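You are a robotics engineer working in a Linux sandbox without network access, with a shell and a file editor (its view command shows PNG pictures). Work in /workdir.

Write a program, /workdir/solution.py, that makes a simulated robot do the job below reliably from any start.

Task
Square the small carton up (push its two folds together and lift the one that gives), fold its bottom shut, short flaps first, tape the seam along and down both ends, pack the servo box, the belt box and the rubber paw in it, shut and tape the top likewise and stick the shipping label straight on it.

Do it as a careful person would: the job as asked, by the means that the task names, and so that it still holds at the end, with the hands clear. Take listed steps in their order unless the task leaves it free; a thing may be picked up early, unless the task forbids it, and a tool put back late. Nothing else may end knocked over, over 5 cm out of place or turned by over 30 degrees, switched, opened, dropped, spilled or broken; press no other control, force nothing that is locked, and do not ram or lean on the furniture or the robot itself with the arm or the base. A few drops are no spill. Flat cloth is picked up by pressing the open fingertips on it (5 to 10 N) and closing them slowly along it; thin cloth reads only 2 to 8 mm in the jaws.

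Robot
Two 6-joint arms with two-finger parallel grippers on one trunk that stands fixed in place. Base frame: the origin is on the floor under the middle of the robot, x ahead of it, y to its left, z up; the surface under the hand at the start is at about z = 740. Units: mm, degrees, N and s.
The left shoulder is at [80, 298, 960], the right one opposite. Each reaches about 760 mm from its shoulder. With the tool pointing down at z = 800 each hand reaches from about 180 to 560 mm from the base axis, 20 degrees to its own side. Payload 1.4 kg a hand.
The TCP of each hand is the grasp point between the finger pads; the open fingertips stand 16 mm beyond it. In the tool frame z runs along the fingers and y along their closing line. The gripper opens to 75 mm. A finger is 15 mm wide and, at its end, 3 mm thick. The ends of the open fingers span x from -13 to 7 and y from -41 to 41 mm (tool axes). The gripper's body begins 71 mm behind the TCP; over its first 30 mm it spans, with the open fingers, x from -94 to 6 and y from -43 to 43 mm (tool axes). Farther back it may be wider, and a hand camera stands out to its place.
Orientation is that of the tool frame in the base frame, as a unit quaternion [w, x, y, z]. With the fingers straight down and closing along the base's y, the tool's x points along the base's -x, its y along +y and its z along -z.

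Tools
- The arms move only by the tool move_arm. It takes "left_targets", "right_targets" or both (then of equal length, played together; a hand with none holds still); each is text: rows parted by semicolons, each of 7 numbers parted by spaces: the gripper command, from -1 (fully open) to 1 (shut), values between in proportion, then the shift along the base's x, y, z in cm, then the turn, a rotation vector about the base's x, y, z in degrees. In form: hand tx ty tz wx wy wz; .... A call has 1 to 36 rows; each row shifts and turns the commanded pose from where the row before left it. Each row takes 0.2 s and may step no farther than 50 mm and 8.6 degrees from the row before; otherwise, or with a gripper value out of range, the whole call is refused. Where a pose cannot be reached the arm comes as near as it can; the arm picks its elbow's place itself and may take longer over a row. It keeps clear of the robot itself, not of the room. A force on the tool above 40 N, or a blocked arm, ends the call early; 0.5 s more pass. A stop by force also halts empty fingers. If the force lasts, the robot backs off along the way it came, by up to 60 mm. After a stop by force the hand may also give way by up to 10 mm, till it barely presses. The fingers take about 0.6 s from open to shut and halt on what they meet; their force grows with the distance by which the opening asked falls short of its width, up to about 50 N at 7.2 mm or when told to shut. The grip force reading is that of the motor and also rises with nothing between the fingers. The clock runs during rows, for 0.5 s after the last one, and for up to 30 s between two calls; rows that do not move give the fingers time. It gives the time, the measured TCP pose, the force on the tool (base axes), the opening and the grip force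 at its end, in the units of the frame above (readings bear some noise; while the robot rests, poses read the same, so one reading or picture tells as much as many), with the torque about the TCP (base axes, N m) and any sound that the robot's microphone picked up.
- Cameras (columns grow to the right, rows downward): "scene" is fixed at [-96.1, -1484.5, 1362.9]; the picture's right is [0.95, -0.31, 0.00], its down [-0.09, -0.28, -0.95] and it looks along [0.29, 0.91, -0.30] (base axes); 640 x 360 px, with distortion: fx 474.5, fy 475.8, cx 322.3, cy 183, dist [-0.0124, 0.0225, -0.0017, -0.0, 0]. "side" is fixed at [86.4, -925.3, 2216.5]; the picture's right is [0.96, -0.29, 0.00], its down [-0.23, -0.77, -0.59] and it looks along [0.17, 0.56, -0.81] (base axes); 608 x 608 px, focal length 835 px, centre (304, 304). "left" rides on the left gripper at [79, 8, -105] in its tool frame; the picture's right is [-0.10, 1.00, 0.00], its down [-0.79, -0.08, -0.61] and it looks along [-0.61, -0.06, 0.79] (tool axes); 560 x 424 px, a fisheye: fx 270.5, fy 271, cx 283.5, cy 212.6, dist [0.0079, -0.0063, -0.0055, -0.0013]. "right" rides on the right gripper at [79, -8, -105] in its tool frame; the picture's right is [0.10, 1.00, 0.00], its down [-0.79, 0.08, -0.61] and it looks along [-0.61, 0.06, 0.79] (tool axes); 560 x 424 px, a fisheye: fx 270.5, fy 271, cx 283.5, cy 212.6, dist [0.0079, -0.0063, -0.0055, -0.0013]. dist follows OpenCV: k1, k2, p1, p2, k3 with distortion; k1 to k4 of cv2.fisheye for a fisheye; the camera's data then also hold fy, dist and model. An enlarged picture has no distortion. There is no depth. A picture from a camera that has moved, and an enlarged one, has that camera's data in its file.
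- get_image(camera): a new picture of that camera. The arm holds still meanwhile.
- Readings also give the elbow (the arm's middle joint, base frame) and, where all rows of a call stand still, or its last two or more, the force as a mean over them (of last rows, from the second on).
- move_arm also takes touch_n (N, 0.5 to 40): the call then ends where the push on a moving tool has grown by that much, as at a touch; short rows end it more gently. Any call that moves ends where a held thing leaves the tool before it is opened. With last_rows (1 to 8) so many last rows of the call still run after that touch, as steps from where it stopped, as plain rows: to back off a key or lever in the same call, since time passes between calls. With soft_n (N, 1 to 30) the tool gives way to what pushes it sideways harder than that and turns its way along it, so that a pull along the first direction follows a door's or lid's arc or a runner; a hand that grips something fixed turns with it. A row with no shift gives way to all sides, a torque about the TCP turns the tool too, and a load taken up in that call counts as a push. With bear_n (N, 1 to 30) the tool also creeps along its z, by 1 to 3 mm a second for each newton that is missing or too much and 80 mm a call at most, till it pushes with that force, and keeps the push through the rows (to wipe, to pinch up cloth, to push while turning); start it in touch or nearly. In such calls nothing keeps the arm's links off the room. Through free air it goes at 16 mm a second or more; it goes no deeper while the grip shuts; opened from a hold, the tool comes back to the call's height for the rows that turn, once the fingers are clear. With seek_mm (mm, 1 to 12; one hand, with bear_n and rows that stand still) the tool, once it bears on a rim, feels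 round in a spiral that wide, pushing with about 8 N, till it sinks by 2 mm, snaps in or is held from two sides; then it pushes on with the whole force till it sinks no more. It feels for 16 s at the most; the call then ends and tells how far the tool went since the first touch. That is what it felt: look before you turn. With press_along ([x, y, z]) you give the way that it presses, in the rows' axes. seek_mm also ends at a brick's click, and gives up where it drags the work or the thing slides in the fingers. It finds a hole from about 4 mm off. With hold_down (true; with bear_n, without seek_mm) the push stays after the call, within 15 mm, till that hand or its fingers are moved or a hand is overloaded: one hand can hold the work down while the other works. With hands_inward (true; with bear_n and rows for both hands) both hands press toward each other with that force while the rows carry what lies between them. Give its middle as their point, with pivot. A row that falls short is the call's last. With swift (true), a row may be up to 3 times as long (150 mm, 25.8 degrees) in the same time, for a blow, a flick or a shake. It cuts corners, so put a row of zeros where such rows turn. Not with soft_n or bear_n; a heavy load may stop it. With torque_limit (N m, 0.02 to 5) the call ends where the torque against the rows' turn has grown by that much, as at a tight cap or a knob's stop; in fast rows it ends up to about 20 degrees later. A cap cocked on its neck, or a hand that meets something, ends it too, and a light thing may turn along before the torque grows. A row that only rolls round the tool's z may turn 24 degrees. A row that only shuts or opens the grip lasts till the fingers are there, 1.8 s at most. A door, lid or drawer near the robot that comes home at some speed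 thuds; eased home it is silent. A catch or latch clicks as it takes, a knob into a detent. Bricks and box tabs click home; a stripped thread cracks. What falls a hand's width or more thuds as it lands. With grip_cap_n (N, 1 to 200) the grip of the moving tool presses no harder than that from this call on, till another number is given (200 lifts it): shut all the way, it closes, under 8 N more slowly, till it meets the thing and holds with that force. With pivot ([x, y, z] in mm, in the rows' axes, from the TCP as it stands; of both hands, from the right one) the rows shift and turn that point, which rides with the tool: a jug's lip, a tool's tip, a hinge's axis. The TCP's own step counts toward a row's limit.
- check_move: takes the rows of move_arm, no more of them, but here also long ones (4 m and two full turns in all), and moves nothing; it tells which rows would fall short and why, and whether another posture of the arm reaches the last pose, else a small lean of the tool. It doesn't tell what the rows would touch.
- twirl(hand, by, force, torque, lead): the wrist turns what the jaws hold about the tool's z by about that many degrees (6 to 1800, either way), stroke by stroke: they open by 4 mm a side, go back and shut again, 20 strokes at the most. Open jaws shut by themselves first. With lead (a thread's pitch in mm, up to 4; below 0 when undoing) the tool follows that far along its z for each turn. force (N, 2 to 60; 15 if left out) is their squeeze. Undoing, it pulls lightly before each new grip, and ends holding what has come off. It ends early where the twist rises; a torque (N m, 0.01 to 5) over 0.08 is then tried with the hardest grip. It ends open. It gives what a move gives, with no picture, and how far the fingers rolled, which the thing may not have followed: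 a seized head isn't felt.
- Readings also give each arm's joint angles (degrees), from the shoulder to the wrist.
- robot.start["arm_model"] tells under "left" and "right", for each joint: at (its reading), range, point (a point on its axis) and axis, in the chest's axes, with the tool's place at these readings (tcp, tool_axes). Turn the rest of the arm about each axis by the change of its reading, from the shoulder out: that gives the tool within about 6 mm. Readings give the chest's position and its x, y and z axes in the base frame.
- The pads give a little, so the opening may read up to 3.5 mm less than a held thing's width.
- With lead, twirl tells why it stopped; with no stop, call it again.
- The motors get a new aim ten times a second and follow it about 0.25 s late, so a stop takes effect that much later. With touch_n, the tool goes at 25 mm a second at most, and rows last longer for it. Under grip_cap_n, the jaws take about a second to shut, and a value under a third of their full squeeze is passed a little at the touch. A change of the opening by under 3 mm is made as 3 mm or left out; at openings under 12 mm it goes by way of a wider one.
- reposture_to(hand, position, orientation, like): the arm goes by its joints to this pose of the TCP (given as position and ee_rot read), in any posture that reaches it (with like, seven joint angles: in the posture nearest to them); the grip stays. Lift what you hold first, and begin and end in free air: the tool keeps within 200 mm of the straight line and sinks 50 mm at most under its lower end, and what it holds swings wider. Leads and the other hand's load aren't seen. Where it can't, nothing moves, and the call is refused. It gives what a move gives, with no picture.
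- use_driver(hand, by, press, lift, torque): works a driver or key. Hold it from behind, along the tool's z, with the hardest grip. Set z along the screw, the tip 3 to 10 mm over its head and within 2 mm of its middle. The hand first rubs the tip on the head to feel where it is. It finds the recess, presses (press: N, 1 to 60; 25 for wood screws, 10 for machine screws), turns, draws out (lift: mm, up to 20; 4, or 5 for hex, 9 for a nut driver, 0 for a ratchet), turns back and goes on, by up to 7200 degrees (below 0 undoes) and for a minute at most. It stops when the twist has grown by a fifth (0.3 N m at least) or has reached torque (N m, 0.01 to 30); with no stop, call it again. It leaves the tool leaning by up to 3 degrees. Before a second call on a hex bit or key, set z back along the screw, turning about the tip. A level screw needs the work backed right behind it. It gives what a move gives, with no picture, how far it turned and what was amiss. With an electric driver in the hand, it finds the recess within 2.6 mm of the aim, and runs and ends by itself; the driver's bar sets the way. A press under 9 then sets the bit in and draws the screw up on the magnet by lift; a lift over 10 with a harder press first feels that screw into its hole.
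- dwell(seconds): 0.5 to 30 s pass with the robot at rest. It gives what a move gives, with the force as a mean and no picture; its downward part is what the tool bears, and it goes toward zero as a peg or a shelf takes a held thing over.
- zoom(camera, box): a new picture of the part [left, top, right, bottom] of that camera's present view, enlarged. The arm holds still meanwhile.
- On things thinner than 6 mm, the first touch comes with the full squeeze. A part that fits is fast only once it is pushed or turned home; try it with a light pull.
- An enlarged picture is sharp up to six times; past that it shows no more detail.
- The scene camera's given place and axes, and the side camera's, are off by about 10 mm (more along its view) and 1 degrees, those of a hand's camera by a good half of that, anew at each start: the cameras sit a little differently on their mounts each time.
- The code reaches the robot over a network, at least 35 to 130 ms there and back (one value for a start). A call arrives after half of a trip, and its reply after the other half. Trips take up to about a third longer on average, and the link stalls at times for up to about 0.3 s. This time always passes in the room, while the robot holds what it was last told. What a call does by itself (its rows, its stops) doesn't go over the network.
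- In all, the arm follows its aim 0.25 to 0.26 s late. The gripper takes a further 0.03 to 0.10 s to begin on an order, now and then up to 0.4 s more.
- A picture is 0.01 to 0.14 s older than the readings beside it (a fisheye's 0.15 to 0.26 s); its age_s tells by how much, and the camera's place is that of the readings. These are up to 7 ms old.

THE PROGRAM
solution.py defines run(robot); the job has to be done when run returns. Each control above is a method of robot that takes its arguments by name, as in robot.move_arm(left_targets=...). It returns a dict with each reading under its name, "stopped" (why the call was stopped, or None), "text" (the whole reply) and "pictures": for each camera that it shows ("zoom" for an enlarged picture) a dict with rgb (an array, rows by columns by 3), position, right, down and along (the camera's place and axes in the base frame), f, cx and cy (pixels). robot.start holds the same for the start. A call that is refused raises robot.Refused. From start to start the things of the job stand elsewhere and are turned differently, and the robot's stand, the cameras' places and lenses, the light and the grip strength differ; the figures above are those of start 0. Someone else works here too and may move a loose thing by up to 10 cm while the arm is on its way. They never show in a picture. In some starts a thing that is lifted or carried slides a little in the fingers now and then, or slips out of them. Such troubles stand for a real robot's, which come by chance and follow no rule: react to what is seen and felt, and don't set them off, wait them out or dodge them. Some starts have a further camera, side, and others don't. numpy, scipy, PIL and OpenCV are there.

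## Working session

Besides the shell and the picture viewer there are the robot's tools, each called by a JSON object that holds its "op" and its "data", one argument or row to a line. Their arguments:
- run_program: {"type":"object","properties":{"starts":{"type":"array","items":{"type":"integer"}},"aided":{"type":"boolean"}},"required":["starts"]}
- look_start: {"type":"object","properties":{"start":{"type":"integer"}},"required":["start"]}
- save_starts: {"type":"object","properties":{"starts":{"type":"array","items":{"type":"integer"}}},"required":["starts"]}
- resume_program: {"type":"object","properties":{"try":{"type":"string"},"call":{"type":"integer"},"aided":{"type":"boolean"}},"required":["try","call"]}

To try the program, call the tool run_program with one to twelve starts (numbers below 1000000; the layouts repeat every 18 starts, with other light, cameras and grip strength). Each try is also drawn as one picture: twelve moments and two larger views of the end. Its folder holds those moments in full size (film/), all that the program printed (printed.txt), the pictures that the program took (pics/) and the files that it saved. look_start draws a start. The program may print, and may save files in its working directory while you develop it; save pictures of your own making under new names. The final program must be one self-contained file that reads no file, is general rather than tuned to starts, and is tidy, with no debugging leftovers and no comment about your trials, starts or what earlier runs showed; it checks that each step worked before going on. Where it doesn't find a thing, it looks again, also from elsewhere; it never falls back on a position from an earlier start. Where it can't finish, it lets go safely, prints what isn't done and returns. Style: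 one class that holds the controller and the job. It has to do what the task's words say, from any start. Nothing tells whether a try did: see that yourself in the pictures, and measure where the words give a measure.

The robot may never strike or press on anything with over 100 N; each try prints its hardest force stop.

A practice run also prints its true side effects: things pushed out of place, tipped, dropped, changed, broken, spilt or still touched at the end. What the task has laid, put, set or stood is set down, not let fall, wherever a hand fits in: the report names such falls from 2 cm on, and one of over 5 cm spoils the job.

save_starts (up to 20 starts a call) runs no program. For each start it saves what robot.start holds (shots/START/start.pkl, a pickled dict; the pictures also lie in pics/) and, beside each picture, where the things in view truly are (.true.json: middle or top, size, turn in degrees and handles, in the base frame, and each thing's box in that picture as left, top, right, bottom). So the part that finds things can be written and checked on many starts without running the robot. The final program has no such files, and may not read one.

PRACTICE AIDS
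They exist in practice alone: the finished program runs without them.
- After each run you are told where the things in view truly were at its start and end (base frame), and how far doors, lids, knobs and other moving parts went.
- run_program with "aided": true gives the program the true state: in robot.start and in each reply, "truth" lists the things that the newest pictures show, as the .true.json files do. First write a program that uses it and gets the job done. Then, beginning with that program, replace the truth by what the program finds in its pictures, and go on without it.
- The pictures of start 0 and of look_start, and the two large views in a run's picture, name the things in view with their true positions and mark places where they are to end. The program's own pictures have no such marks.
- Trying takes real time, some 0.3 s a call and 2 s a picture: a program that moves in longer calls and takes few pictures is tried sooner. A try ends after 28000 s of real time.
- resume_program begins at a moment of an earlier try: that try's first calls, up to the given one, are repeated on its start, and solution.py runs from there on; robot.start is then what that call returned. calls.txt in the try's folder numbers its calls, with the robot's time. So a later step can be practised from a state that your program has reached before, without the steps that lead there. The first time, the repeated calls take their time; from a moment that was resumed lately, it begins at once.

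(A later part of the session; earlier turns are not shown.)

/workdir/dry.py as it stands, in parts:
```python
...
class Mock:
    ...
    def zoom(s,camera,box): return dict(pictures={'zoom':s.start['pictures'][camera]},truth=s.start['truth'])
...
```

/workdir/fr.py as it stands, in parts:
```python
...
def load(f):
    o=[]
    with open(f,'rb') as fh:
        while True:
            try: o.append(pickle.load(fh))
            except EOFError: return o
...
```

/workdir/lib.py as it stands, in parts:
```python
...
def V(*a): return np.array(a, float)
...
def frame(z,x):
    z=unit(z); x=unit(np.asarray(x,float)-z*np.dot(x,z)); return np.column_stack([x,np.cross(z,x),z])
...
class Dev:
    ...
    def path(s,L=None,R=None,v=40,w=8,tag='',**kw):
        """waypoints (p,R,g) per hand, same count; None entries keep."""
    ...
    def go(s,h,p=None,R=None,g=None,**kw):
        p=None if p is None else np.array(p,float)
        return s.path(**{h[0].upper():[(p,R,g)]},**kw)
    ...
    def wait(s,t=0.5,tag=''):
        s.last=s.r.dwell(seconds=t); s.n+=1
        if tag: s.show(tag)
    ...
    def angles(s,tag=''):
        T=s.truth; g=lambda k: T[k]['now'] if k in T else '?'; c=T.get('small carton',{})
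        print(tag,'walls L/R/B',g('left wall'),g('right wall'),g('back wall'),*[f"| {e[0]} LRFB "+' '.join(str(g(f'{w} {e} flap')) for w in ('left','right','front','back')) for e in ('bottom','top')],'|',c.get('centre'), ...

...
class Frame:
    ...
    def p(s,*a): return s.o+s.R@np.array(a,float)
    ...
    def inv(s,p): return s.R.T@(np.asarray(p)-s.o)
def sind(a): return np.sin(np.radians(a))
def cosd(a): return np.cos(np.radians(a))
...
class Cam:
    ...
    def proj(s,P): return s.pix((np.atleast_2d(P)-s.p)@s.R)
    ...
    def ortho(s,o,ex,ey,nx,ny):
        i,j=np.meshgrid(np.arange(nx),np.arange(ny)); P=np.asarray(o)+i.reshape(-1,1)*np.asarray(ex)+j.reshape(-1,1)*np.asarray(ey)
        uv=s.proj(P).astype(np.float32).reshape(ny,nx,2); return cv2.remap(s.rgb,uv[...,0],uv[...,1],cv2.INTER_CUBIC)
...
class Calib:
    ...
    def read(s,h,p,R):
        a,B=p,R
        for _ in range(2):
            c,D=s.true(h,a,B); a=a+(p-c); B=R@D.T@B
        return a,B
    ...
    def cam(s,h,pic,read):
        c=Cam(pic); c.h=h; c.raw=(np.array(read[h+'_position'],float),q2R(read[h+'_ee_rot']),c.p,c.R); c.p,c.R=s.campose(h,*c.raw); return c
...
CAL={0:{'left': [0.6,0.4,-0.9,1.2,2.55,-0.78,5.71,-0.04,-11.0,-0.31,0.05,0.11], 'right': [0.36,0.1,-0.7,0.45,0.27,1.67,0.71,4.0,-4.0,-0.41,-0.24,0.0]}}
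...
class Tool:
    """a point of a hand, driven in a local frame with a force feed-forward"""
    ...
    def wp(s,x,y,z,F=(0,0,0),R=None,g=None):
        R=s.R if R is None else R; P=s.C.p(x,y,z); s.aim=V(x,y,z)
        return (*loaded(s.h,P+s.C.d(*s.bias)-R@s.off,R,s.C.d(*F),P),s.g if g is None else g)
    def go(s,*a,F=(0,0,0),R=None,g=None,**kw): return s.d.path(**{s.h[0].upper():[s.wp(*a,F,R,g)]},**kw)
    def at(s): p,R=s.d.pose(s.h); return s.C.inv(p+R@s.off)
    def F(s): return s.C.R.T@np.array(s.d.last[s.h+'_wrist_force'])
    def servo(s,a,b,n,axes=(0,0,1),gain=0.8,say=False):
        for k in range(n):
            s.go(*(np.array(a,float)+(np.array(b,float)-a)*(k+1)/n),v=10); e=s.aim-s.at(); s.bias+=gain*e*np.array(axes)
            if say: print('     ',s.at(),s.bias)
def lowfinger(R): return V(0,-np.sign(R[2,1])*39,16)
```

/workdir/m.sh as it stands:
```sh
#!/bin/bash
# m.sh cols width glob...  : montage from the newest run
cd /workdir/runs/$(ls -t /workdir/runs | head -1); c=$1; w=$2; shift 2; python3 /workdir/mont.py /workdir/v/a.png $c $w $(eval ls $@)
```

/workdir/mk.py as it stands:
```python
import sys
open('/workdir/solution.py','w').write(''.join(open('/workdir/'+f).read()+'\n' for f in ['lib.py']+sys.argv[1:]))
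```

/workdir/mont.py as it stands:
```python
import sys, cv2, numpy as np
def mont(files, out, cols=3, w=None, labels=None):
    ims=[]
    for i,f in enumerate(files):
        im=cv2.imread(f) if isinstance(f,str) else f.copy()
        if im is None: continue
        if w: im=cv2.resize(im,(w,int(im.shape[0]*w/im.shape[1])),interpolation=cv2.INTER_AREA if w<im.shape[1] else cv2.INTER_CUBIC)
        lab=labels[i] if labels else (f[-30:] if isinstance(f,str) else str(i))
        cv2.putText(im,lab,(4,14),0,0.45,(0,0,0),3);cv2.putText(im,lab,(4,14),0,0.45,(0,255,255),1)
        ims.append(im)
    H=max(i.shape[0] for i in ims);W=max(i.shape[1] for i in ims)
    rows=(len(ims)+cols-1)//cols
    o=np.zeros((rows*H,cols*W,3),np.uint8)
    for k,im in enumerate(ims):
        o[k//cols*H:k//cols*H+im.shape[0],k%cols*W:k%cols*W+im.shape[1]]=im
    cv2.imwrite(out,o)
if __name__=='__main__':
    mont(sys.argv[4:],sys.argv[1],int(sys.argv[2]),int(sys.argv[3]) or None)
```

{"op": "run_program", "data": {
  "starts": [0],
  "aided": true
}}

```text
start 0: the program ran to its end; ended at 28 s after 23 calls; force stops 0; side effects: parcel front bottom is still touched; picture: runs/018_start0/film.png
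truly, at the start (base frame, mm): small carton middle [419.0, -71.0, 742.0], turned -84.0 degrees; servo box middle [389.0, 236.0, 764.0], turned 114.0 degrees; small carton inside top [377.0, -75.0, 818.0], turned -84.0 degrees; belt box middle [294.0, 255.0, 761.0], turned 109.0 degrees; rubber paw middle [350.0, 333.0, 764.0], turned -69.0 degrees; shipping label middle [541.0, 209.0, 815.0], turned -98.0 degrees; order board middle [335.0, 271.0, 744.0], turned 111.0 degrees; small carton left bottom flap middle [334.0, -45.0, 748.0], turned to 0.0 degrees (shut 90.0, open 0.0); small carton front bottom flap middle [333.0, -80.0, 742.0], turned to 0.0 degrees (shut 90.0, open 0.0); small carton left wall middle [416.0, -36.0, 748.0], turned to 2.0 degrees (shut 90.0, open 0.0); small carton back bottom flap middle [348.0, -229.0, 751.0], turned to 0.0 degrees (shut 90.0, open 0.0); label feeder middle [567.0, 205.0, 777.0], turned -98.0 degrees; small carton right bottom flap middle [356.0, -264.0, 744.0], turned to -0.0 degrees (shut 90.0, open 0.0); small carton back wall middle [434.0, -221.0, 751.0], turned to 178.0 degrees (shut 90.0, open 0.0); small carton left top flap middle [498.0, -28.0, 748.0], turned to 0.0 degrees (shut 90.0, open 0.0); small carton front top flap middle [505.0, -63.0, 742.0], turned to 0.0 degrees (shut 90.0, open 0.0)
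truly, at the end (base frame, mm): small carton middle [433.0, -68.0, 742.0], turned -85.0 degrees; servo box middle [389.0, 236.0, 764.0], turned 114.0 degrees; small carton inside top [391.0, -72.0, 819.0], turned -85.0 degrees; belt box middle [294.0, 255.0, 761.0], turned 109.0 degrees; rubber paw middle [350.0, 333.0, 764.0], turned -69.0 degrees; shipping label middle [541.0, 209.0, 815.0], turned -98.0 degrees; small carton front bottom flap middle [347.0, -76.0, 742.0], turned to -0.1 degrees (shut 90.0, open 0.0); small carton left bottom flap middle [347.0, -40.0, 748.0], turned to 0.5 degrees (shut 90.0, open 0.0); small carton left wall middle [429.0, -33.0, 748.0], turned to 2.0 degrees (shut 90.0, open 0.0); small carton back bottom flap middle [360.0, -225.0, 751.0], turned to -0.7 degrees (shut 90.0, open 0.0); small carton right bottom flap middle [367.0, -259.0, 745.0], turned to 0.3 degrees (shut 90.0, open 0.0); small carton back wall middle [446.0, -217.0, 751.0], turned to 178.0 degrees (shut 90.0, open 0.0); small carton right wall middle [449.0, -252.0, 744.0], turned to 2.0 degrees (shut 90.0, open 0.0); small carton front top flap middle [519.0, -60.0, 742.0], turned to 0.5 degrees (shut 90.0, open 0.0); small carton left top flap middle [512.0, -25.0, 748.0], turned to -0.1 degrees (shut 90.0, open 0.0); red tape gun middle [402.0, -502.0, 769.0], turned 8.0 degrees
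truly, parts that move: small carton left bottom flap turns from 90 (shut) to 0 (open) degrees: 0 at the start, 0 to 1.8 on the way, 0.5 at the end; small carton front bottom flap turns from 90 (shut) to 0 (open) degrees: 0 at the start, -2.6 to 0 on the way, -0.1 at the end; small carton left wall turns from 90 (shut) to 0 (open) degrees: 2 at the start, 2 to 15 on the way, 2 at the end; small carton back bottom flap turns from 90 (shut) to 0 (open) degrees: 0 at the start, -5.2 to 0 on the way, -0.7 at the end; small carton right bottom flap turns from 90 (shut) to 0 (open) degrees: -0 at the start, -0 to 6 on the way, 0.3 at the end; small carton back wall turns from 90 (shut) to 0 (open) degrees: 178 at the start, 165 to 178 on the way, 178 at the end; small carton left top flap turns from 90 (shut) to 0 (open) degrees: 0 at the start, -0.1 to 0 on the way, -0.1 at the end; small carton front top flap turns from 90 (shut) to 0 (open) degrees: 0 at the start, 0 to 1 on the way, 0.5 at the end
   tips [  16.6 -149.1   -1.1] [279.3 -95.9  -0.7] F [ 3.2 -0.4  3. ] [1.2 0.7 2.8]
      [  16.9 -144.     1.6] [0.  0.  2.6]
      [  18.9 -138.4    4.2] [0.  0.  3.1]
      [  18.5 -133.6    5.7] [0.  0.  2.2]
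      [  17.9 -128.6    7.1] [0.  0.  0.3]
      [  18.5 -123.7    8.5] [ 0.   0.  -2.9]
      [  18.4 -118.8    6.6] [ 0.   0.  -4.6]
      [  20.2 -114.7    5.2] [ 0.   0.  -5.2]
a0 walls L/R/B 2.0 2.0 178.0 | b LRFB 0.4 -0.0 -0.0 0.0 | t LRFB 0.0 ? 0.0 ? | [430.0, -72.0, 742.0] -86.0 0 call 13
   tips [  20.2 -114.7    5.2] [278.1 -97.   -0.1] F [-3.7 -1.6  1.2] [ 1.   1.4 -0.1]
a1 walls L/R/B 2.0 2.0 178.0 | b LRFB 0.4 -0.0 -0.0 0.0 | t LRFB 0.0 ? 0.0 ? | [431.0, -72.0, 742.0] -86.0 0 call 15
   tips [  22.3 -114.2   -0.4] [278.  -97.1  -0. ] F [ 0.2 -2.7  9.1] [ 1.3  1.7 -0.3]
a2 walls L/R/B 8.0 8.0 172.0 | b LRFB 0.4 0.7 -0.1 -0.0 | t LRFB 0.0 -0.0 0.0 ? | [431.0, -71.0, 742.0] -86.0 0 call 17
   tips [  21.8 -114.    -0.3] [ 250.7 -105.7   17.4] F [-0.7 -1.7  8.8] [ 2.1  0.3 -1.7]
a3 walls L/R/B 13.8 13.8 166.2 | b LRFB 0.4 1.3 -0.9 -0.5 | t LRFB 0.0 -0.0 0.0 ? | [431.0, -71.0, 742.0] -86.0 0 call 19
   tips [  21.8 -114.    -0.3] [ 248.  -105.9   34. ] F [-1.2 -2.2  8.1] [ 2.7 -0.7 -3.6]
a4 walls L/R/B 15.0 15.0 165.0 | b LRFB 1.8 6.0 -2.6 -5.2 | t LRFB 0.0 -0.0 1.0 ? | [433.0, -68.0, 744.0] -85.0 1 call 21
   tips [  21.  -111.3    0.7] [244.7 -99.7  47.4] F [-0.4 -2.7 11.3] [ 3.1  2.4 -7. ]
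a5 walls L/R/B 2.0 2.0 178.0 | b LRFB 0.5 0.3 -0.1 -0.7 | t LRFB -0.1 -0.0 0.5 ? | [433.0, -68.0, 742.0] -85.0 0 call 23
   tips [  20.8 -111.8   -0.7] [ 271.5 -102.8   97.1] F [-0.4 -1.6  7.3] [ 0.7 -0.5 -1.4]
```

```bash
cd /workdir; ./m.sh 3 530 'a?.png'
```

```text
(no output)
```

View /workdir/v/a.png

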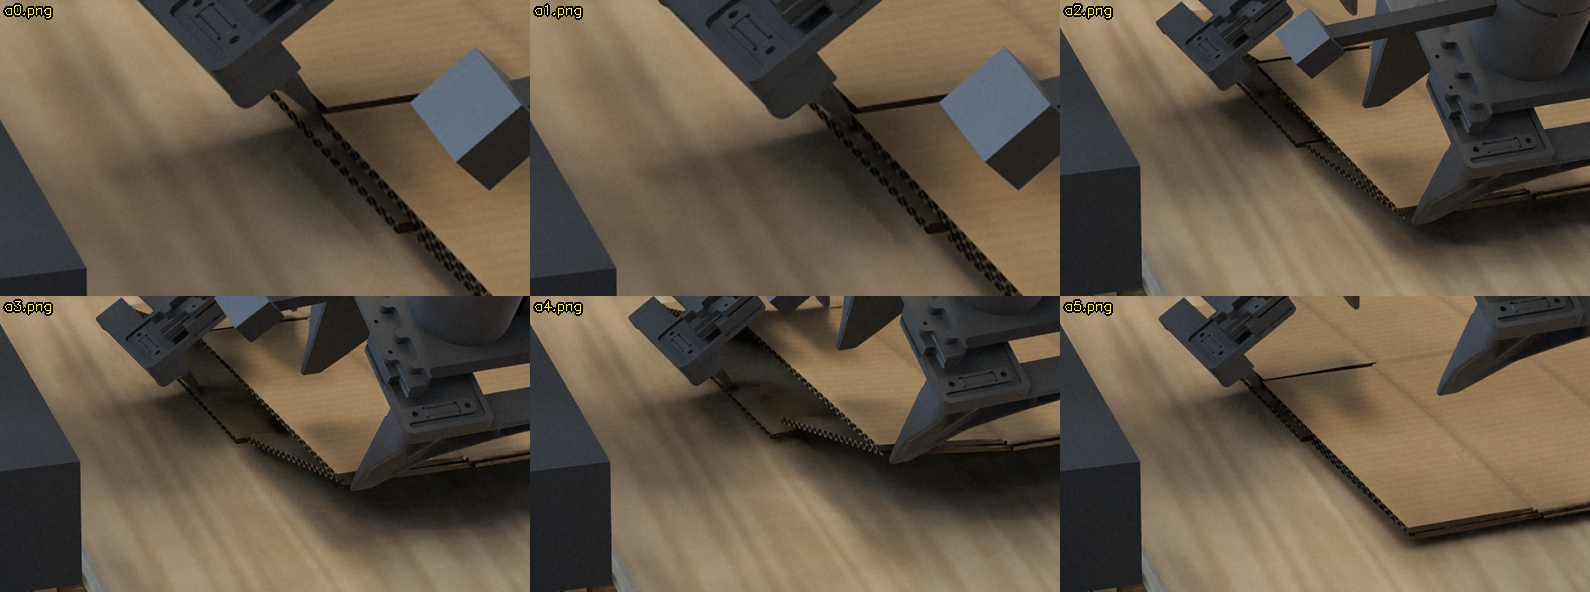

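```bash
cd /workdir
cat > e.py <<'E'
def run(robot):
    d=Dev(robot)
    t=d.truth['small carton']; C=Frame((t['centre'][0]-2,t['centre'][1],740),t['yaw'])
    S=Cam(robot.start['pictures']['scene'])
    def look(n,at,w=80):
        u=S.proj(at)[0]; d.zoom('scene',[u[0]-w,u[1]-w*0.56,u[0]+w,u[1]+w*0.56],n); d.angles(n); tips()
    def tips(): print('   tips',L.at(),R.at(),'F',L.F(),R.F())
    l=frame(C.d(0,sind(32),-cosd(32)),C.d(-1,0,0)); r=frame(C.d(-sind(30),0,-cosd(30)),C.d(0,-1,0))
    L=Tool(d,'left',C,l,lowfinger(l),-1); R=Tool(d,'right',C,r,lowfinger(r),-1)
    R.go(275,-100,150)
    d.path(L=[L.wp(10,-145,100),L.wp(10,-145,20)],R=[R.wp(275,-100,100),R.wp(275,-100,20)])
    d.path(L=[L.wp(10,-145,0,(0,0,-4))],R=[R.wp(275,-100,0,(0,0,-4))],v=10); at=C.p(70,-50,80); z=L.at()[2]
    L.go(10,-145,z+8); R.go(275,-100,0)
    L.servo((10,-145,z+6),(10,-112,z+5.5),7)
    L.go(10,-112,z+3,F=(0,1,-8),v=4)
    def arc(a,b,f=4):
        W=[]
        for th in np.linspace(a,b,int(abs(b-a)/4)+2):
            W.append(R.wp(108+150*cosd(th),-95,150*sind(th)-3,(-f*max(0,1-th/60)-0.5*sind(th),0,cosd(th))))
        d.path(R=W,v=12)
    d.path(R=[R.wp(258,-100,2,(-4,0,0))],v=4); arc(2,11); look('a0',at)
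    W=[]; o=L.off.copy()
    for g in np.linspace(-1,1,11)[1:]:
        L.off=V(0,np.sign(o[1])*(1.5+18.75*(1-g)),16); L.g=g; W.append(L.wp(10,-110,z+3,(0,1,-8)))
    d.path(L=W); look('a1',at)
    arc(11,40); look('a2',at); arc(40,10,2); look('a3',at)
    arc(10,90); look('a4',at); arc(90,40,0); look('a5',at)
    arc(40,115,2); look('a6',at); arc(115,70,0); look('a7',at); d.wait(10); look('a8',at)
E
python3 mk.py e.py; python3 dry.py
```

```text
dry ok, t=52
```

{"op": "run_program", "data": {
  "starts": [0],
  "aided": true
}}

```text
start 0: the program ran to its end; ended at 57 s after 32 calls; force stops 0; side effects: parcel left bottom is still touched; picture: runs/019_start0/film.png
truly, at the start (base frame, mm): small carton middle [419.0, -71.0, 742.0], turned -84.0 degrees; servo box middle [389.0, 236.0, 764.0], turned 114.0 degrees; small carton inside top [377.0, -75.0, 818.0], turned -84.0 degrees; belt box middle [294.0, 255.0, 761.0], turned 109.0 degrees; rubber paw middle [350.0, 333.0, 764.0], turned -69.0 degrees; shipping label middle [541.0, 209.0, 815.0], turned -98.0 degrees; order board middle [335.0, 271.0, 744.0], turned 111.0 degrees; small carton left bottom flap middle [334.0, -45.0, 748.0], turned to 0.0 degrees (shut 90.0, open 0.0); small carton front bottom flap middle [333.0, -80.0, 742.0], turned to 0.0 degrees (shut 90.0, open 0.0); small carton left wall middle [416.0, -36.0, 748.0], turned to 2.0 degrees (shut 90.0, open 0.0); small carton back bottom flap middle [348.0, -229.0, 751.0], turned to 0.0 degrees (shut 90.0, open 0.0); label feeder middle [567.0, 205.0, 777.0], turned -98.0 degrees; small carton right bottom flap middle [356.0, -264.0, 744.0], turned to -0.0 degrees (shut 90.0, open 0.0); small carton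 back wall middle [434.0, -221.0, 751.0], turned to 178.0 degrees (shut 90.0, open 0.0); small carton left top flap middle [498.0, -28.0, 748.0], turned to 0.0 degrees (shut 90.0, open 0.0); small carton front top flap middle [505.0, -63.0, 742.0], turned to 0.0 degrees (shut 90.0, open 0.0)
truly, at the end (base frame, mm): small carton middle [438.0, -67.0, 742.0], turned -87.0 degrees; servo box middle [389.0, 236.0, 764.0], turned 114.0 degrees; small carton inside top [396.0, -70.0, 818.0], turned -87.0 degrees; belt box middle [294.0, 255.0, 761.0], turned 109.0 degrees; rubber paw middle [350.0, 333.0, 764.0], turned -69.0 degrees; shipping label middle [541.0, 209.0, 815.0], turned -98.0 degrees; small carton front bottom flap middle [352.0, -72.0, 742.0], turned to 0.4 degrees (shut 90.0, open 0.0); small carton left bottom flap middle [355.0, -37.0, 757.0], turned to -13.8 degrees (shut 90.0, open 0.0); small carton left wall middle [436.0, -32.0, 748.0], turned to 2.0 degrees (shut 90.0, open 0.0); small carton back bottom flap middle [360.0, -222.0, 751.0], turned to 0.1 degrees (shut 90.0, open 0.0); small carton right bottom flap middle [366.0, -257.0, 744.0], turned to 0.2 degrees (shut 90.0, open 0.0); small carton back wall middle [447.0, -217.0, 751.0], turned to 178.0 degrees (shut 90.0, open 0.0); small carton front top flap middle [524.0, -62.0, 742.0], turned to 0.5 degrees (shut 90.0, open 0.0); small carton right wall middle [449.0, -252.0, 744.0], turned to 2.0 degrees (shut 90.0, open 0.0); small carton left top flap middle [518.0, -27.0, 748.0], turned to -0.2 degrees (shut 90.0, open 0.0); small carton back top flap middle [533.0, -212.0, 751.0], turned to 0.0 degrees (shut 90.0, open 0.0)
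truly, parts that move: small carton left bottom flap turns from 90 (shut) to 0 (open) degrees: 0 at the start, -13.8 to 0.4 on the way, -13.8 at the end; small carton front bottom flap turns from 90 (shut) to 0 (open) degrees: 0 at the start, -0.1 to 0.4 on the way, 0.4 at the end; small carton left wall turns from 90 (shut) to 0 (open) degrees: 2 at the start, 2 to 10 on the way, 2 at the end; small carton back bottom flap turns from 90 (shut) to 0 (open) degrees: 0 at the start, 0 to 0.1 on the way, 0.1 at the end; small carton right bottom flap turns from 90 (shut) to 0 (open) degrees: -0 at the start, -0 to 0.8 on the way, 0.2 at the end; small carton back wall turns from 90 (shut) to 0 (open) degrees: 178 at the start, 170 to 178 on the way, 178 at the end; small carton left top flap turns from 90 (shut) to 0 (open) degrees: 0 at the start, -0.2 to 0 on the way, -0.2 at the end; small carton front top flap turns from 90 (shut) to 0 (open) degrees: 0 at the start, 0 to 0.5 on the way, 0.5 at the end
a0 walls L/R/B 10.0 10.0 170.0 | b LRFB 0.2 0.8 -0.1 -0.0 | t LRFB 0.0 -0.0 0.0 ? | [430.0, -70.0, 742.0] -86.0 0 call 16
   tips [   8.2 -113.6    0. ] [ 249.1 -101.9   23.1] F [-0.2 -1.   7.6] [ 2.2 -0.  -3.3]
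a1 walls L/R/B 2.0 2.0 178.0 | b LRFB -13.3 0.2 0.4 0.1 | t LRFB -0.2 0.4 0.5 ? | [438.0, -67.0, 742.0] -87.0 0 call 18
   tips [  8.1 -93.3  12.9] [ 243.  -103.6   25.2] F [ 1.3 -0.3  7.8] [ 1.   0.8 -2. ]
a2 walls L/R/B 2.0 2.0 178.0 | b LRFB -13.3 0.2 0.4 0.1 | t LRFB -0.2 0.4 0.5 ? | [438.0, -67.0, 742.0] -87.0 0 call 20
   tips [  8.2 -93.3  12.9] [215.3 -99.   93.8] F [1.2 0.1 9.2] [ 1.8  1.9 -1.4]
a3 walls L/R/B 2.0 2.0 178.0 | b LRFB -13.4 0.2 0.4 0.1 | t LRFB -0.2 0.4 0.5 ? | [438.0, -67.0, 742.0] -87.0 0 call 22
   tips [  8.  -93.   12.9] [245.4 -95.3  31.2] F [-1.1 -0.5  9.2] [-0.7 -0.3  0.8]
a4 walls L/R/B 2.0 2.0 178.0 | b LRFB -13.5 0.2 0.4 0.1 | t LRFB -0.2 0.4 0.5 0.0 | [438.0, -67.0, 742.0] -87.0 0 call 24
   tips [  8.  -92.9  13. ] [107.1 -95.7 145.4] F [0.2 1.5 7.8] [1.  2.9 0.8]
a5 walls L/R/B 2.0 2.0 178.0 | b LRFB -13.6 0.2 0.4 0.1 | t LRFB -0.2 0.4 0.5 0.0 | [438.0, -67.0, 742.0] -87.0 0 call 26
   tips [  8.  -92.8  13.2] [219.3 -94.7  99.3] F [-1.4 -0.2  8.3] [-1.7  0.6  1.1]
a6 walls L/R/B 2.0 2.0 178.0 | b LRFB -13.6 0.2 0.4 0.1 | t LRFB -0.2 0.4 0.5 0.0 | [438.0, -67.0, 742.0] -87.0 0 call 28
   tips [  8.  -92.8  13.3] [ 42.8 -93.7 138.2] F [-1.3 -1.5  8.4] [ 1.  -1.5  0.4]
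a7 walls L/R/B 2.0 2.0 178.0 | b LRFB -13.7 0.2 0.4 0.1 | t LRFB -0.2 0.4 0.5 0.0 | [438.0, -67.0, 742.0] -87.0 0 call 30
   tips [  8.1 -92.8  13.3] [157.8 -97.3 139.9] F [-0.1 -1.   9. ] [-0.2 -1.3 -0.6]
a8 walls L/R/B 2.0 2.0 178.0 | b LRFB -13.8 0.2 0.4 0.1 | t LRFB -0.2 0.4 0.5 0.0 | [438.0, -67.0, 742.0] -87.0 0 call 32
   tips [  8.1 -92.8  13.4] [158.  -96.7 140. ] F [-1.1 -0.9  9.1] [-1.4 -1.5  0.4]
```

```bash
cd /workdir; ./m.sh 3 500 'a?.png'
```

```text
(no output)
```

View /workdir/v/a.png

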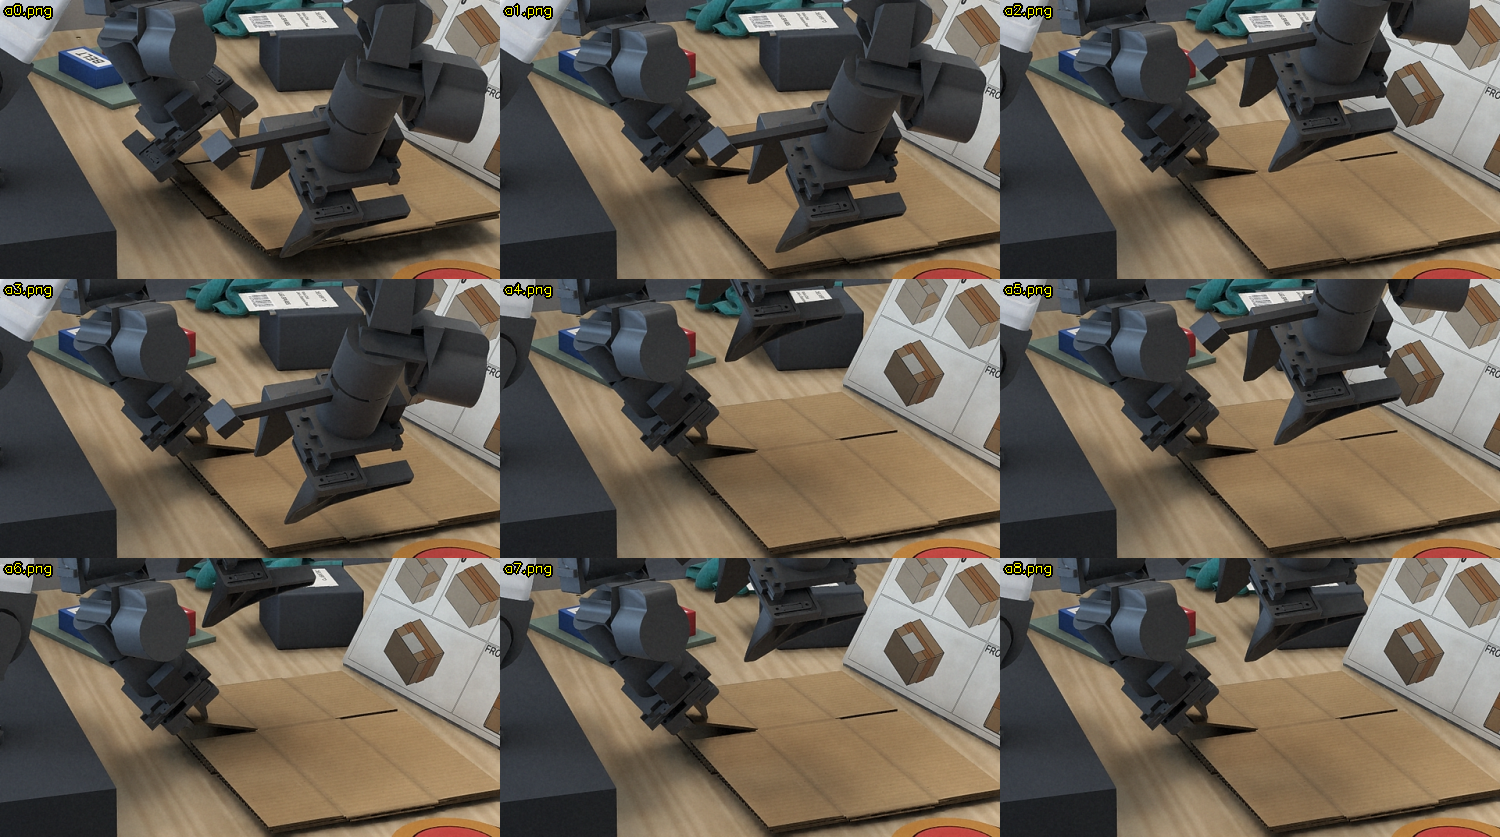

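```bash
cd /workdir; python3 - <<'E'
s=open('e.py').read()
a=s.index("    W=[]; o=L.off.copy()"); b=s.index("    arc(11,40)")
s=s[:a]+s[b:]
s=s.replace("L=Tool(d,'left',C,l,lowfinger(l),-1)","L=Tool(d,'left',C,l,(0,0,16),1)").replace("sind(32),-cosd(32)","sind(28),-cosd(28)").replace("z+5.5),7)","z+5),7)")
s=s.replace("; look('a0',at)","; look('a0',at)\n    if d.truth['left wall']['now']<5: return")
open('e.py','w').write(s)
E
python3 mk.py e.py; python3 dry.py
```

```text
dry ok, t=19
```

{"op": "run_program", "data": {
  "starts": [0],
  "aided": true
}}

```text
start 0: the program ran to its end; ended at 54 s after 30 calls; force stops 0; side effects: parcel back bottom is still touched; parcel front bottom is still touched; picture: runs/020_start0/film.png
truly, at the start (base frame, mm): small carton middle [419.0, -71.0, 742.0], turned -84.0 degrees; servo box middle [389.0, 236.0, 764.0], turned 114.0 degrees; small carton inside top [377.0, -75.0, 818.0], turned -84.0 degrees; belt box middle [294.0, 255.0, 761.0], turned 109.0 degrees; rubber paw middle [350.0, 333.0, 764.0], turned -69.0 degrees; shipping label middle [541.0, 209.0, 815.0], turned -98.0 degrees; order board middle [335.0, 271.0, 744.0], turned 111.0 degrees; small carton left bottom flap middle [334.0, -45.0, 748.0], turned to 0.0 degrees (shut 90.0, open 0.0); small carton front bottom flap middle [333.0, -80.0, 742.0], turned to 0.0 degrees (shut 90.0, open 0.0); small carton left wall middle [416.0, -36.0, 748.0], turned to 2.0 degrees (shut 90.0, open 0.0); small carton back bottom flap middle [348.0, -229.0, 751.0], turned to 0.0 degrees (shut 90.0, open 0.0); label feeder middle [567.0, 205.0, 777.0], turned -98.0 degrees; small carton right bottom flap middle [356.0, -264.0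, 744.0], turned to -0.0 degrees (shut 90.0, open 0.0); small carton back wall middle [434.0, -221.0, 751.0], turned to 178.0 degrees (shut 90.0, open 0.0); small carton left top flap middle [498.0, -28.0, 748.0], turned to 0.0 degrees (shut 90.0, open 0.0); small carton front top flap middle [505.0, -63.0, 742.0], turned to 0.0 degrees (shut 90.0, open 0.0)
truly, at the end (base frame, mm): small carton middle [433.0, -69.0, 742.0], turned -85.0 degrees; servo box middle [389.0, 236.0, 764.0], turned 114.0 degrees; small carton inside top [391.0, -72.0, 819.0], turned -85.0 degrees; belt box middle [294.0, 255.0, 761.0], turned 109.0 degrees; rubber paw middle [350.0, 333.0, 764.0], turned -69.0 degrees; shipping label middle [541.0, 209.0, 815.0], turned -98.0 degrees; small carton front bottom flap middle [347.0, -76.0, 742.0], turned to -0.1 degrees (shut 90.0, open 0.0); small carton back bottom flap middle [352.0, -131.0, 885.0], turned to -0.0 degrees (shut 90.0, open 0.0); small carton right bottom flap middle [362.0, -214.0, 813.0], turned to -0.1 degrees (shut 90.0, open 0.0); small carton left bottom flap middle [344.0, 8.0, 814.0], turned to 0.4 degrees (shut 90.0, open 0.0); small carton back wall middle [438.0, -124.0, 885.0], turned to 111.6 degrees (shut 90.0, open 0.0); small carton right wall middle [444.0, -208.0, 813.0], turned to 68.4 degrees (shut 90.0, open 0.0); small carton left wall middle [426.0, 15.0, 814.0], turned to 68.4 degrees (shut 90.0, open 0.0); small carton back top flap middle [524.0, -117.0, 885.0], turned to 0.0 degrees (shut 90.0, open 0.0); small carton right top flap middle [527.0, -201.0, 813.0], turned to -0.0 degrees (shut 90.0, open 0.0); small carton front top flap middle [519.0, -62.0, 742.0], turned to 0.7 degrees (shut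 90.0, open 0.0)
truly, parts that move: small carton left bottom flap turns from 90 (shut) to 0 (open) degrees: 0 at the start, 0 to 0.4 on the way, 0.4 at the end; small carton front bottom flap turns from 90 (shut) to 0 (open) degrees: 0 at the start, -2.5 to 0.7 on the way, -0.1 at the end; small carton left wall turns from 90 (shut) to 0 (open) degrees: 2 at the start, 2 to 110.8 on the way, 68.4 at the end; small carton back bottom flap turns from 90 (shut) to 0 (open) degrees: 0 at the start, -1.1 to 1.4 on the way, -0 at the end; small carton right bottom flap turns from 90 (shut) to 0 (open) degrees: -0 at the start, -0.1 to 4.7 on the way, -0.1 at the end; small carton back wall turns from 90 (shut) to 0 (open) degrees: 178 at the start, 69.2 to 178 on the way, 111.6 at the end; small carton left top flap turns from 90 (shut) to 0 (open) degrees: 0 at the start, 0 to 0 on the way, 0 at the end; small carton front top flap turns from 90 (shut) to 0 (open) degrees: 0 at the start, 0 to 0.7 on the way, 0.7 at the end
a0 walls L/R/B 9.9 9.9 170.1 | b LRFB 0.4 0.8 -0.1 -0.1 | t LRFB 0.0 -0.0 0.0 0.0 | [432.0, -70.0, 742.0] -86.0 0 call 16
   tips [   9.6 -113.2   -0.1] [ 249.  -102.6   23. ] F [ 0.5 -1.4  6.1] [ 3.7  1.1 -2.7]
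a2 walls L/R/B 36.0 36.0 144.0 | b LRFB 0.4 3.1 -2.5 -0.9 | t LRFB 0.0 -0.0 0.5 0.0 | [433.0, -69.0, 743.0] -85.0 1 call 18
   tips [   9.3 -112.5   -0.3] [223.  -98.5  89.4] F [-0.3 -1.1  7.6] [ 2.5  0.1 -2.3]
a3 walls L/R/B 12.6 12.6 167.4 | b LRFB 0.4 1.5 -0.5 -1.1 | t LRFB 0.0 -0.0 0.5 0.0 | [433.0, -69.0, 742.0] -85.0 0 call 20
   tips [   9.3 -112.4   -0.3] [250.5 -97.8  30.2] F [ 0.9 -0.3  8. ] [-0.1  0.2  0.2]
a4 walls L/R/B 85.7 85.7 94.3 | b LRFB 0.4 4.7 -0.0 -1.1 | t LRFB 0.0 -0.0 0.7 0.0 | [433.0, -69.0, 742.0] -85.0 0 call 22
   tips [   9.3 -112.3   -0.4] [114.3 -95.  145.2] F [-0.6 -1.2  8.5] [ 0.9 -0.1  0.1]
a5 walls L/R/B 38.3 38.3 141.8 | b LRFB 0.4 1.0 -0.2 -1.1 | t LRFB 0.0 -0.0 0.7 0.0 | [433.0, -69.0, 742.0] -85.0 0 call 24
   tips [   9.3 -112.3   -0.4] [221.7 -94.4  98.1] F [-0.   0.7  7.3] [-0.7 -2.   1.5]
a6 walls L/R/B 110.7 110.7 69.3 | b LRFB 0.4 1.4 0.7 1.4 | t LRFB 0.0 -0.0 0.7 0.0 | [433.0, -69.0, 742.0] -85.0 1 call 26
   tips [   9.2 -112.3   -0.5] [ 47.3 -93.7 138.8] F [-0.4 -1.6  9.9] [3.4 2.1 4. ]
a7 walls L/R/B 68.6 68.6 111.4 | b LRFB 0.4 -0.1 -0.1 0.0 | t LRFB 0.0 -0.0 0.7 0.0 | [433.0, -69.0, 742.0] -85.0 0 call 28
   tips [   9.2 -112.2   -0.5] [156.7 -96.2 139.2] F [-1.9 -2.3  8.1] [-0.7 -2.2 -1.2]
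a8 walls L/R/B 68.4 68.4 111.6 | b LRFB 0.4 -0.1 -0.1 -0.0 | t LRFB 0.0 -0.0 0.7 0.0 | [433.0, -69.0, 742.0] -85.0 0 call 30
   tips [   9.2 -112.1   -0.5] [157.5 -96.2 139.6] F [ 0.2 -1.5  8.6] [ 0.  -2.7 -0.9]
```

```bash
cd /workdir; ./m.sh 4 400 'a?.png'
```

```text
(no output)
```

View /workdir/v/a.png

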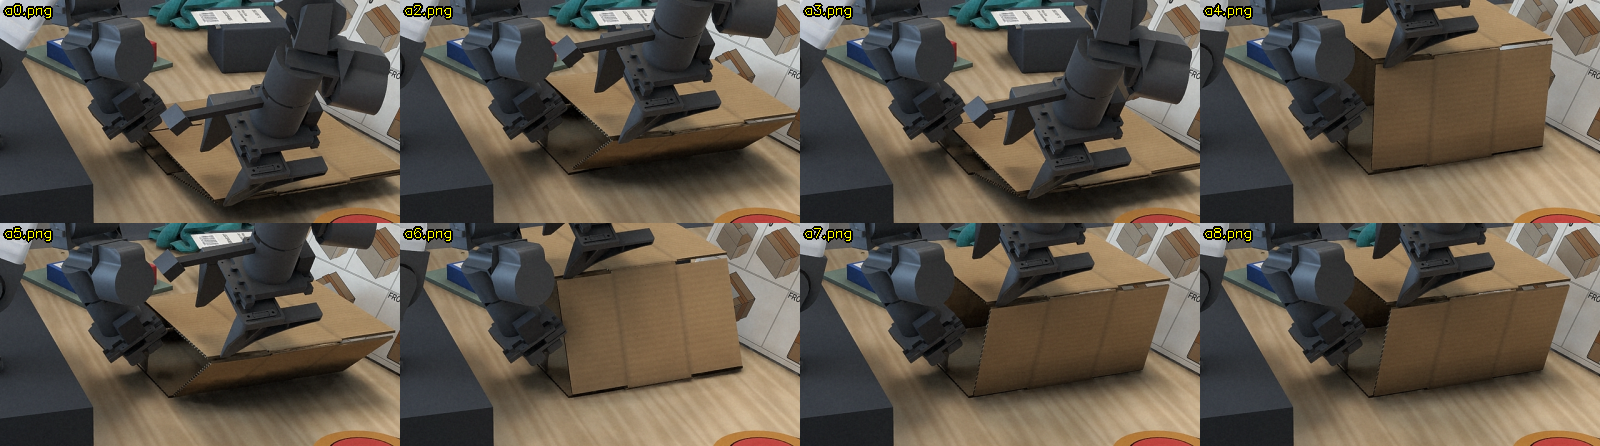

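```bash
cd /workdir; cp e.py e_square.py
cat > e.py <<'E'
def run(robot):
    d=Dev(robot)
    t=d.truth['small carton']; C=Frame((t['centre'][0]-2,t['centre'][1],740),t['yaw'])
    def look(n,w=110):
        d.zoom('scene',[330-w,185-w*0.56,330+w,185+w*0.56],n); d.angles(n); print('    ',R.at(),R.F())
    r=frame(C.d(-sind(30),0,-cosd(30)),C.d(0,-1,0)); R=Tool(d,'right',C,r,lowfinger(r),-1)
    def P(th,dr=-12,dn=0): return R.wp(112+(150+dr)*cosd(th)+dn*sind(th),-40,(150+dr)*sind(th)+3-dn*cosd(th))
    def arc(a,b): d.path(R=[P(th) for th in np.linspace(a,b,int(abs(b-a)/5)+2)],v=15)
    def off(): p=R.at(); R.go(p[0]+10,p[1],max(p[2]+40,175),v=15)
    off(); look('a0'); d.wait(5); look('a1')
    for top in (125,140,155):
        th=d.truth['left wall']['now']-8
        d.path(R=[R.wp(112+150*cosd(th),-40,178),P(th)]); arc(th,top); look(f'b{top}'); arc(top,top-25); off(); look(f'c{top}')
    d.wait(20); look('d')
E
python3 mk.py e.py; python3 dry.py; tail -8 runs/020_start0/calls.txt | cut -c1-100
```

```text
dry ok, t=64
23 35.2 s move_arm
24 35.3 s zoom
25 40.0 s move_arm
26 40.1 s zoom
27 43.4 s move_arm
28 43.5 s zoom
29 54.2 s dwell
30 54.3 s zoom
```

{"op": "resume_program", "data": {
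  "try": "020_start0",
  "call": 26,
  "aided": true
}}

```text
start 0: the program ran to its end; ended at 96 s after 24 calls; force stops 0; side effects: parcel front bottom is still touched; picture: runs/021_start0/film.png
truly, at the start (base frame, mm): small carton middle [419.0, -71.0, 742.0], turned -84.0 degrees; servo box middle [389.0, 236.0, 764.0], turned 114.0 degrees; small carton inside top [377.0, -75.0, 818.0], turned -84.0 degrees; belt box middle [294.0, 255.0, 761.0], turned 109.0 degrees; rubber paw middle [350.0, 333.0, 764.0], turned -69.0 degrees; shipping label middle [541.0, 209.0, 815.0], turned -98.0 degrees; order board middle [335.0, 271.0, 744.0], turned 111.0 degrees; small carton left bottom flap middle [334.0, -45.0, 748.0], turned to 0.0 degrees (shut 90.0, open 0.0); small carton front bottom flap middle [333.0, -80.0, 742.0], turned to 0.0 degrees (shut 90.0, open 0.0); small carton left wall middle [416.0, -36.0, 748.0], turned to 2.0 degrees (shut 90.0, open 0.0); small carton back bottom flap middle [348.0, -229.0, 751.0], turned to 0.0 degrees (shut 90.0, open 0.0); label feeder middle [567.0, 205.0, 777.0], turned -98.0 degrees; small carton right bottom flap middle [356.0, -264.0, 744.0], turned to -0.0 degrees (shut 90.0, open 0.0); small carton back wall middle [434.0, -221.0, 751.0], turned to 178.0 degrees (shut 90.0, open 0.0); small carton left top flap middle [498.0, -28.0, 748.0], turned to 0.0 degrees (shut 90.0, open 0.0); small carton front top flap middle [505.0, -63.0, 742.0], turned to 0.0 degrees (shut 90.0, open 0.0)
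truly, at the end (base frame, mm): small carton middle [434.0, -68.0, 742.0], turned -85.0 degrees; servo box middle [389.0, 236.0, 764.0], turned 114.0 degrees; small carton inside top [392.0, -72.0, 818.0], turned -85.0 degrees; belt box middle [294.0, 255.0, 761.0], turned 109.0 degrees; rubber paw middle [350.0, 333.0, 764.0], turned -69.0 degrees; shipping label middle [541.0, 209.0, 815.0], turned -98.0 degrees; small carton front bottom flap middle [348.0, -75.0, 742.0], turned to -0.1 degrees (shut 90.0, open 0.0); small carton back bottom flap middle [348.0, -80.0, 896.0], turned to -0.6 degrees (shut 90.0, open 0.0); small carton back wall middle [434.0, -73.0, 895.0], turned to 91.9 degrees (shut 90.0, open 0.0); small carton right bottom flap middle [361.0, -188.0, 818.0], turned to 1.3 degrees (shut 90.0, open 0.0); small carton back top flap middle [520.0, -66.0, 895.0], turned to 0.1 degrees (shut 90.0, open 0.0); small carton left bottom flap middle [342.0, 34.0, 819.0], turned to 0.3 degrees (shut 90.0, open 0.0); small carton left wall middle [425.0, 41.0, 819.0], turned to 88.1 degrees (shut 90.0, open 0.0); small carton right wall middle [443.0, -182.0, 819.0], turned to 88.1 degrees (shut 90.0, open 0.0); small carton left top flap middle [507.0, 48.0, 819.0], turned to 0.0 degrees (shut 90.0, open 0.0); small carton right top flap middle [525.0, -175.0, 818.0], turned to -0.0 degrees (shut 90.0, open 0.0)
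truly, parts that move: small carton left bottom flap turns from 90 (shut) to 0 (open) degrees: 0 at the start, 0 to 0.4 on the way, 0.3 at the end; small carton front bottom flap turns from 90 (shut) to 0 (open) degrees: 0 at the start, -5.3 to 0.7 on the way, -0.1 at the end; small carton left wall turns from 90 (shut) to 0 (open) degrees: 2 at the start, 2 to 135.1 on the way, 88.1 at the end; small carton back bottom flap turns from 90 (shut) to 0 (open) degrees: 0 at the start, -5.2 to 1.4 on the way, -0.6 at the end; small carton right bottom flap turns from 90 (shut) to 0 (open) degrees: -0 at the start, -0 to 4.7 on the way, 1.3 at the end; small carton back wall turns from 90 (shut) to 0 (open) degrees: 178 at the start, 45 to 178 on the way, 91.9 at the end; small carton left top flap turns from 90 (shut) to 0 (open) degrees: 0 at the start, 0 to 0 on the way, 0 at the end; small carton front top flap turns from 90 (shut) to 0 (open) degrees: 0 at the start, 0 to 0.7 on the way, 0.6 at the end
a0 walls L/R/B 105.2 105.2 74.8 | b LRFB 0.4 1.4 -5.3 -5.2 | t LRFB ? -0.0 0.7 0.0 | [432.0, -69.0, 753.0] -85.0 2 call 2
     [  63.7 -111.5  159.1] [ 0.8  0.7 -4.5]
a1 walls L/R/B 105.2 105.2 74.8 | b LRFB 0.4 1.4 -5.3 -5.2 | t LRFB ? -0.0 0.7 0.0 | [432.0, -69.0, 753.0] -85.0 2 call 4
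     [  63.9 -111.1  159.4] [ 1.2 -0.1 -4.2]
b125 walls L/R/B 48.4 48.4 131.6 | b LRFB 0.4 1.4 -0.0 -0.6 | t LRFB 0.0 -0.0 0.6 0.1 | [433.0, -69.0, 742.0] -85.0 0 call 7
     [ 31.3 -39.1 118.3] [0.9 0.1 1.8]
c125 walls L/R/B 47.8 47.8 132.2 | b LRFB 0.4 1.4 -0.0 -0.6 | t LRFB 0.0 -0.0 0.6 0.1 | [433.0, -69.0, 742.0] -85.0 0 call 10
     [ 91.1 -48.8 161.2] [ 0.5 -0.9 -1.4]
b140 walls L/R/B 135.0 135.0 45.0 | b LRFB 0.4 1.4 -0.0 -0.6 | t LRFB 0.0 -0.0 0.6 0.1 | [433.0, -69.0, 742.0] -85.0 0 call 13
     [ 10.6 -39.7  99.8] [ 4.1 -2.4  5.4]
c140 walls L/R/B 81.5 81.5 98.5 | b LRFB 0.3 1.3 -0.3 -0.6 | t LRFB 0.0 -0.0 0.6 0.1 | [433.0, -69.0, 742.0] -85.0 0 call 16
     [ 58.7 -46.4 160.9] [-1.4  0.7 -1.7]
b155 walls L/R/B 135.1 135.1 45.0 | b LRFB 0.3 1.3 0.1 -0.6 | t LRFB 0.0 -0.0 0.6 0.1 | [434.0, -68.0, 742.0] -85.0 0 call 19
     [  8.2 -40.3  98.1] [11.9 -3.6 20.9]
c155 walls L/R/B 89.9 89.9 90.1 | b LRFB 0.3 1.3 -0.1 -0.6 | t LRFB 0.0 -0.0 0.6 0.1 | [434.0, -68.0, 742.0] -85.0 0 call 22
     [ 23.8 -45.1 162.7] [ 0.5  0.4 -1. ]
d walls L/R/B 88.1 88.1 91.9 | b LRFB 0.3 1.3 -0.1 -0.6 | t LRFB 0.0 -0.0 0.6 0.1 | [434.0, -68.0, 742.0] -85.0 0 call 24
     [ 23.8 -44.2 164.5] [-0.1  0.4 -1.1]
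```

```bash
cd /workdir; ./m.sh 5 320 'a0.png b125.png c125.png b140.png c140.png b155.png c155.png'
```

```text
(no output)
```

View /workdir/v/a.png

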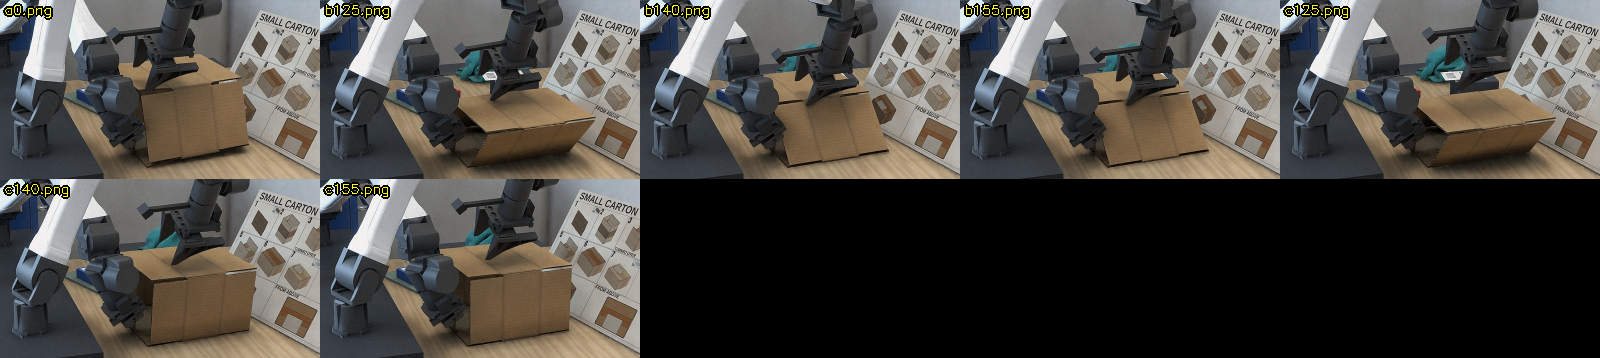

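```bash
cd /workdir
cat > t.py <<'E'
exec(open('lib.py').read())
K=Calib(); K.x={h:np.array(x) for h,x in CAL[0].items()}
G=Frame((402,-502,740),8); ims=[]
for n,z in (('g0z',58),('g0z',40),('g3z',54),('g1z',2)):
    D=pickle.load(open(f'runs/004_start0/{n}.pkl','rb')); c=K.cam('right',D['pic'],D['read']); print(n,G.inv(c.p))
    im=c.ortho(G.p(-180,90,z),G.d(0.45,0,0),G.d(0,-0.45,0),800,400)[:,:,::-1].copy()
    for x in range(-160,180,20): u=int((x+180)/0.45); cv2.line(im,(u,0),(u,8),(0,255,255)); cv2.putText(im,str(x),(u-12,20),0,0.35,(0,255,255)); [cv2.circle(im,(u,int((90-y)/0.45)),1,(255,255,0),-1) for y in range(-80,90,20)]
    for y in range(-80,90,20): cv2.putText(im,str(y),(2,int((90-y)/0.45)+4),0,0.35,(0,255,255))
    ims.append(im)
cv2.imwrite('v/a.png',np.vstack([np.hstack(ims[:2]),np.hstack(ims[2:])]))
E
python3 t.py
```

```text
g0z [-75.9  34.5 272.3]
g0z [-75.9  34.5 272.3]
g3z [-360.1 -368.3 1483. ]
g1z [ 36.9  67.5 240. ]
```

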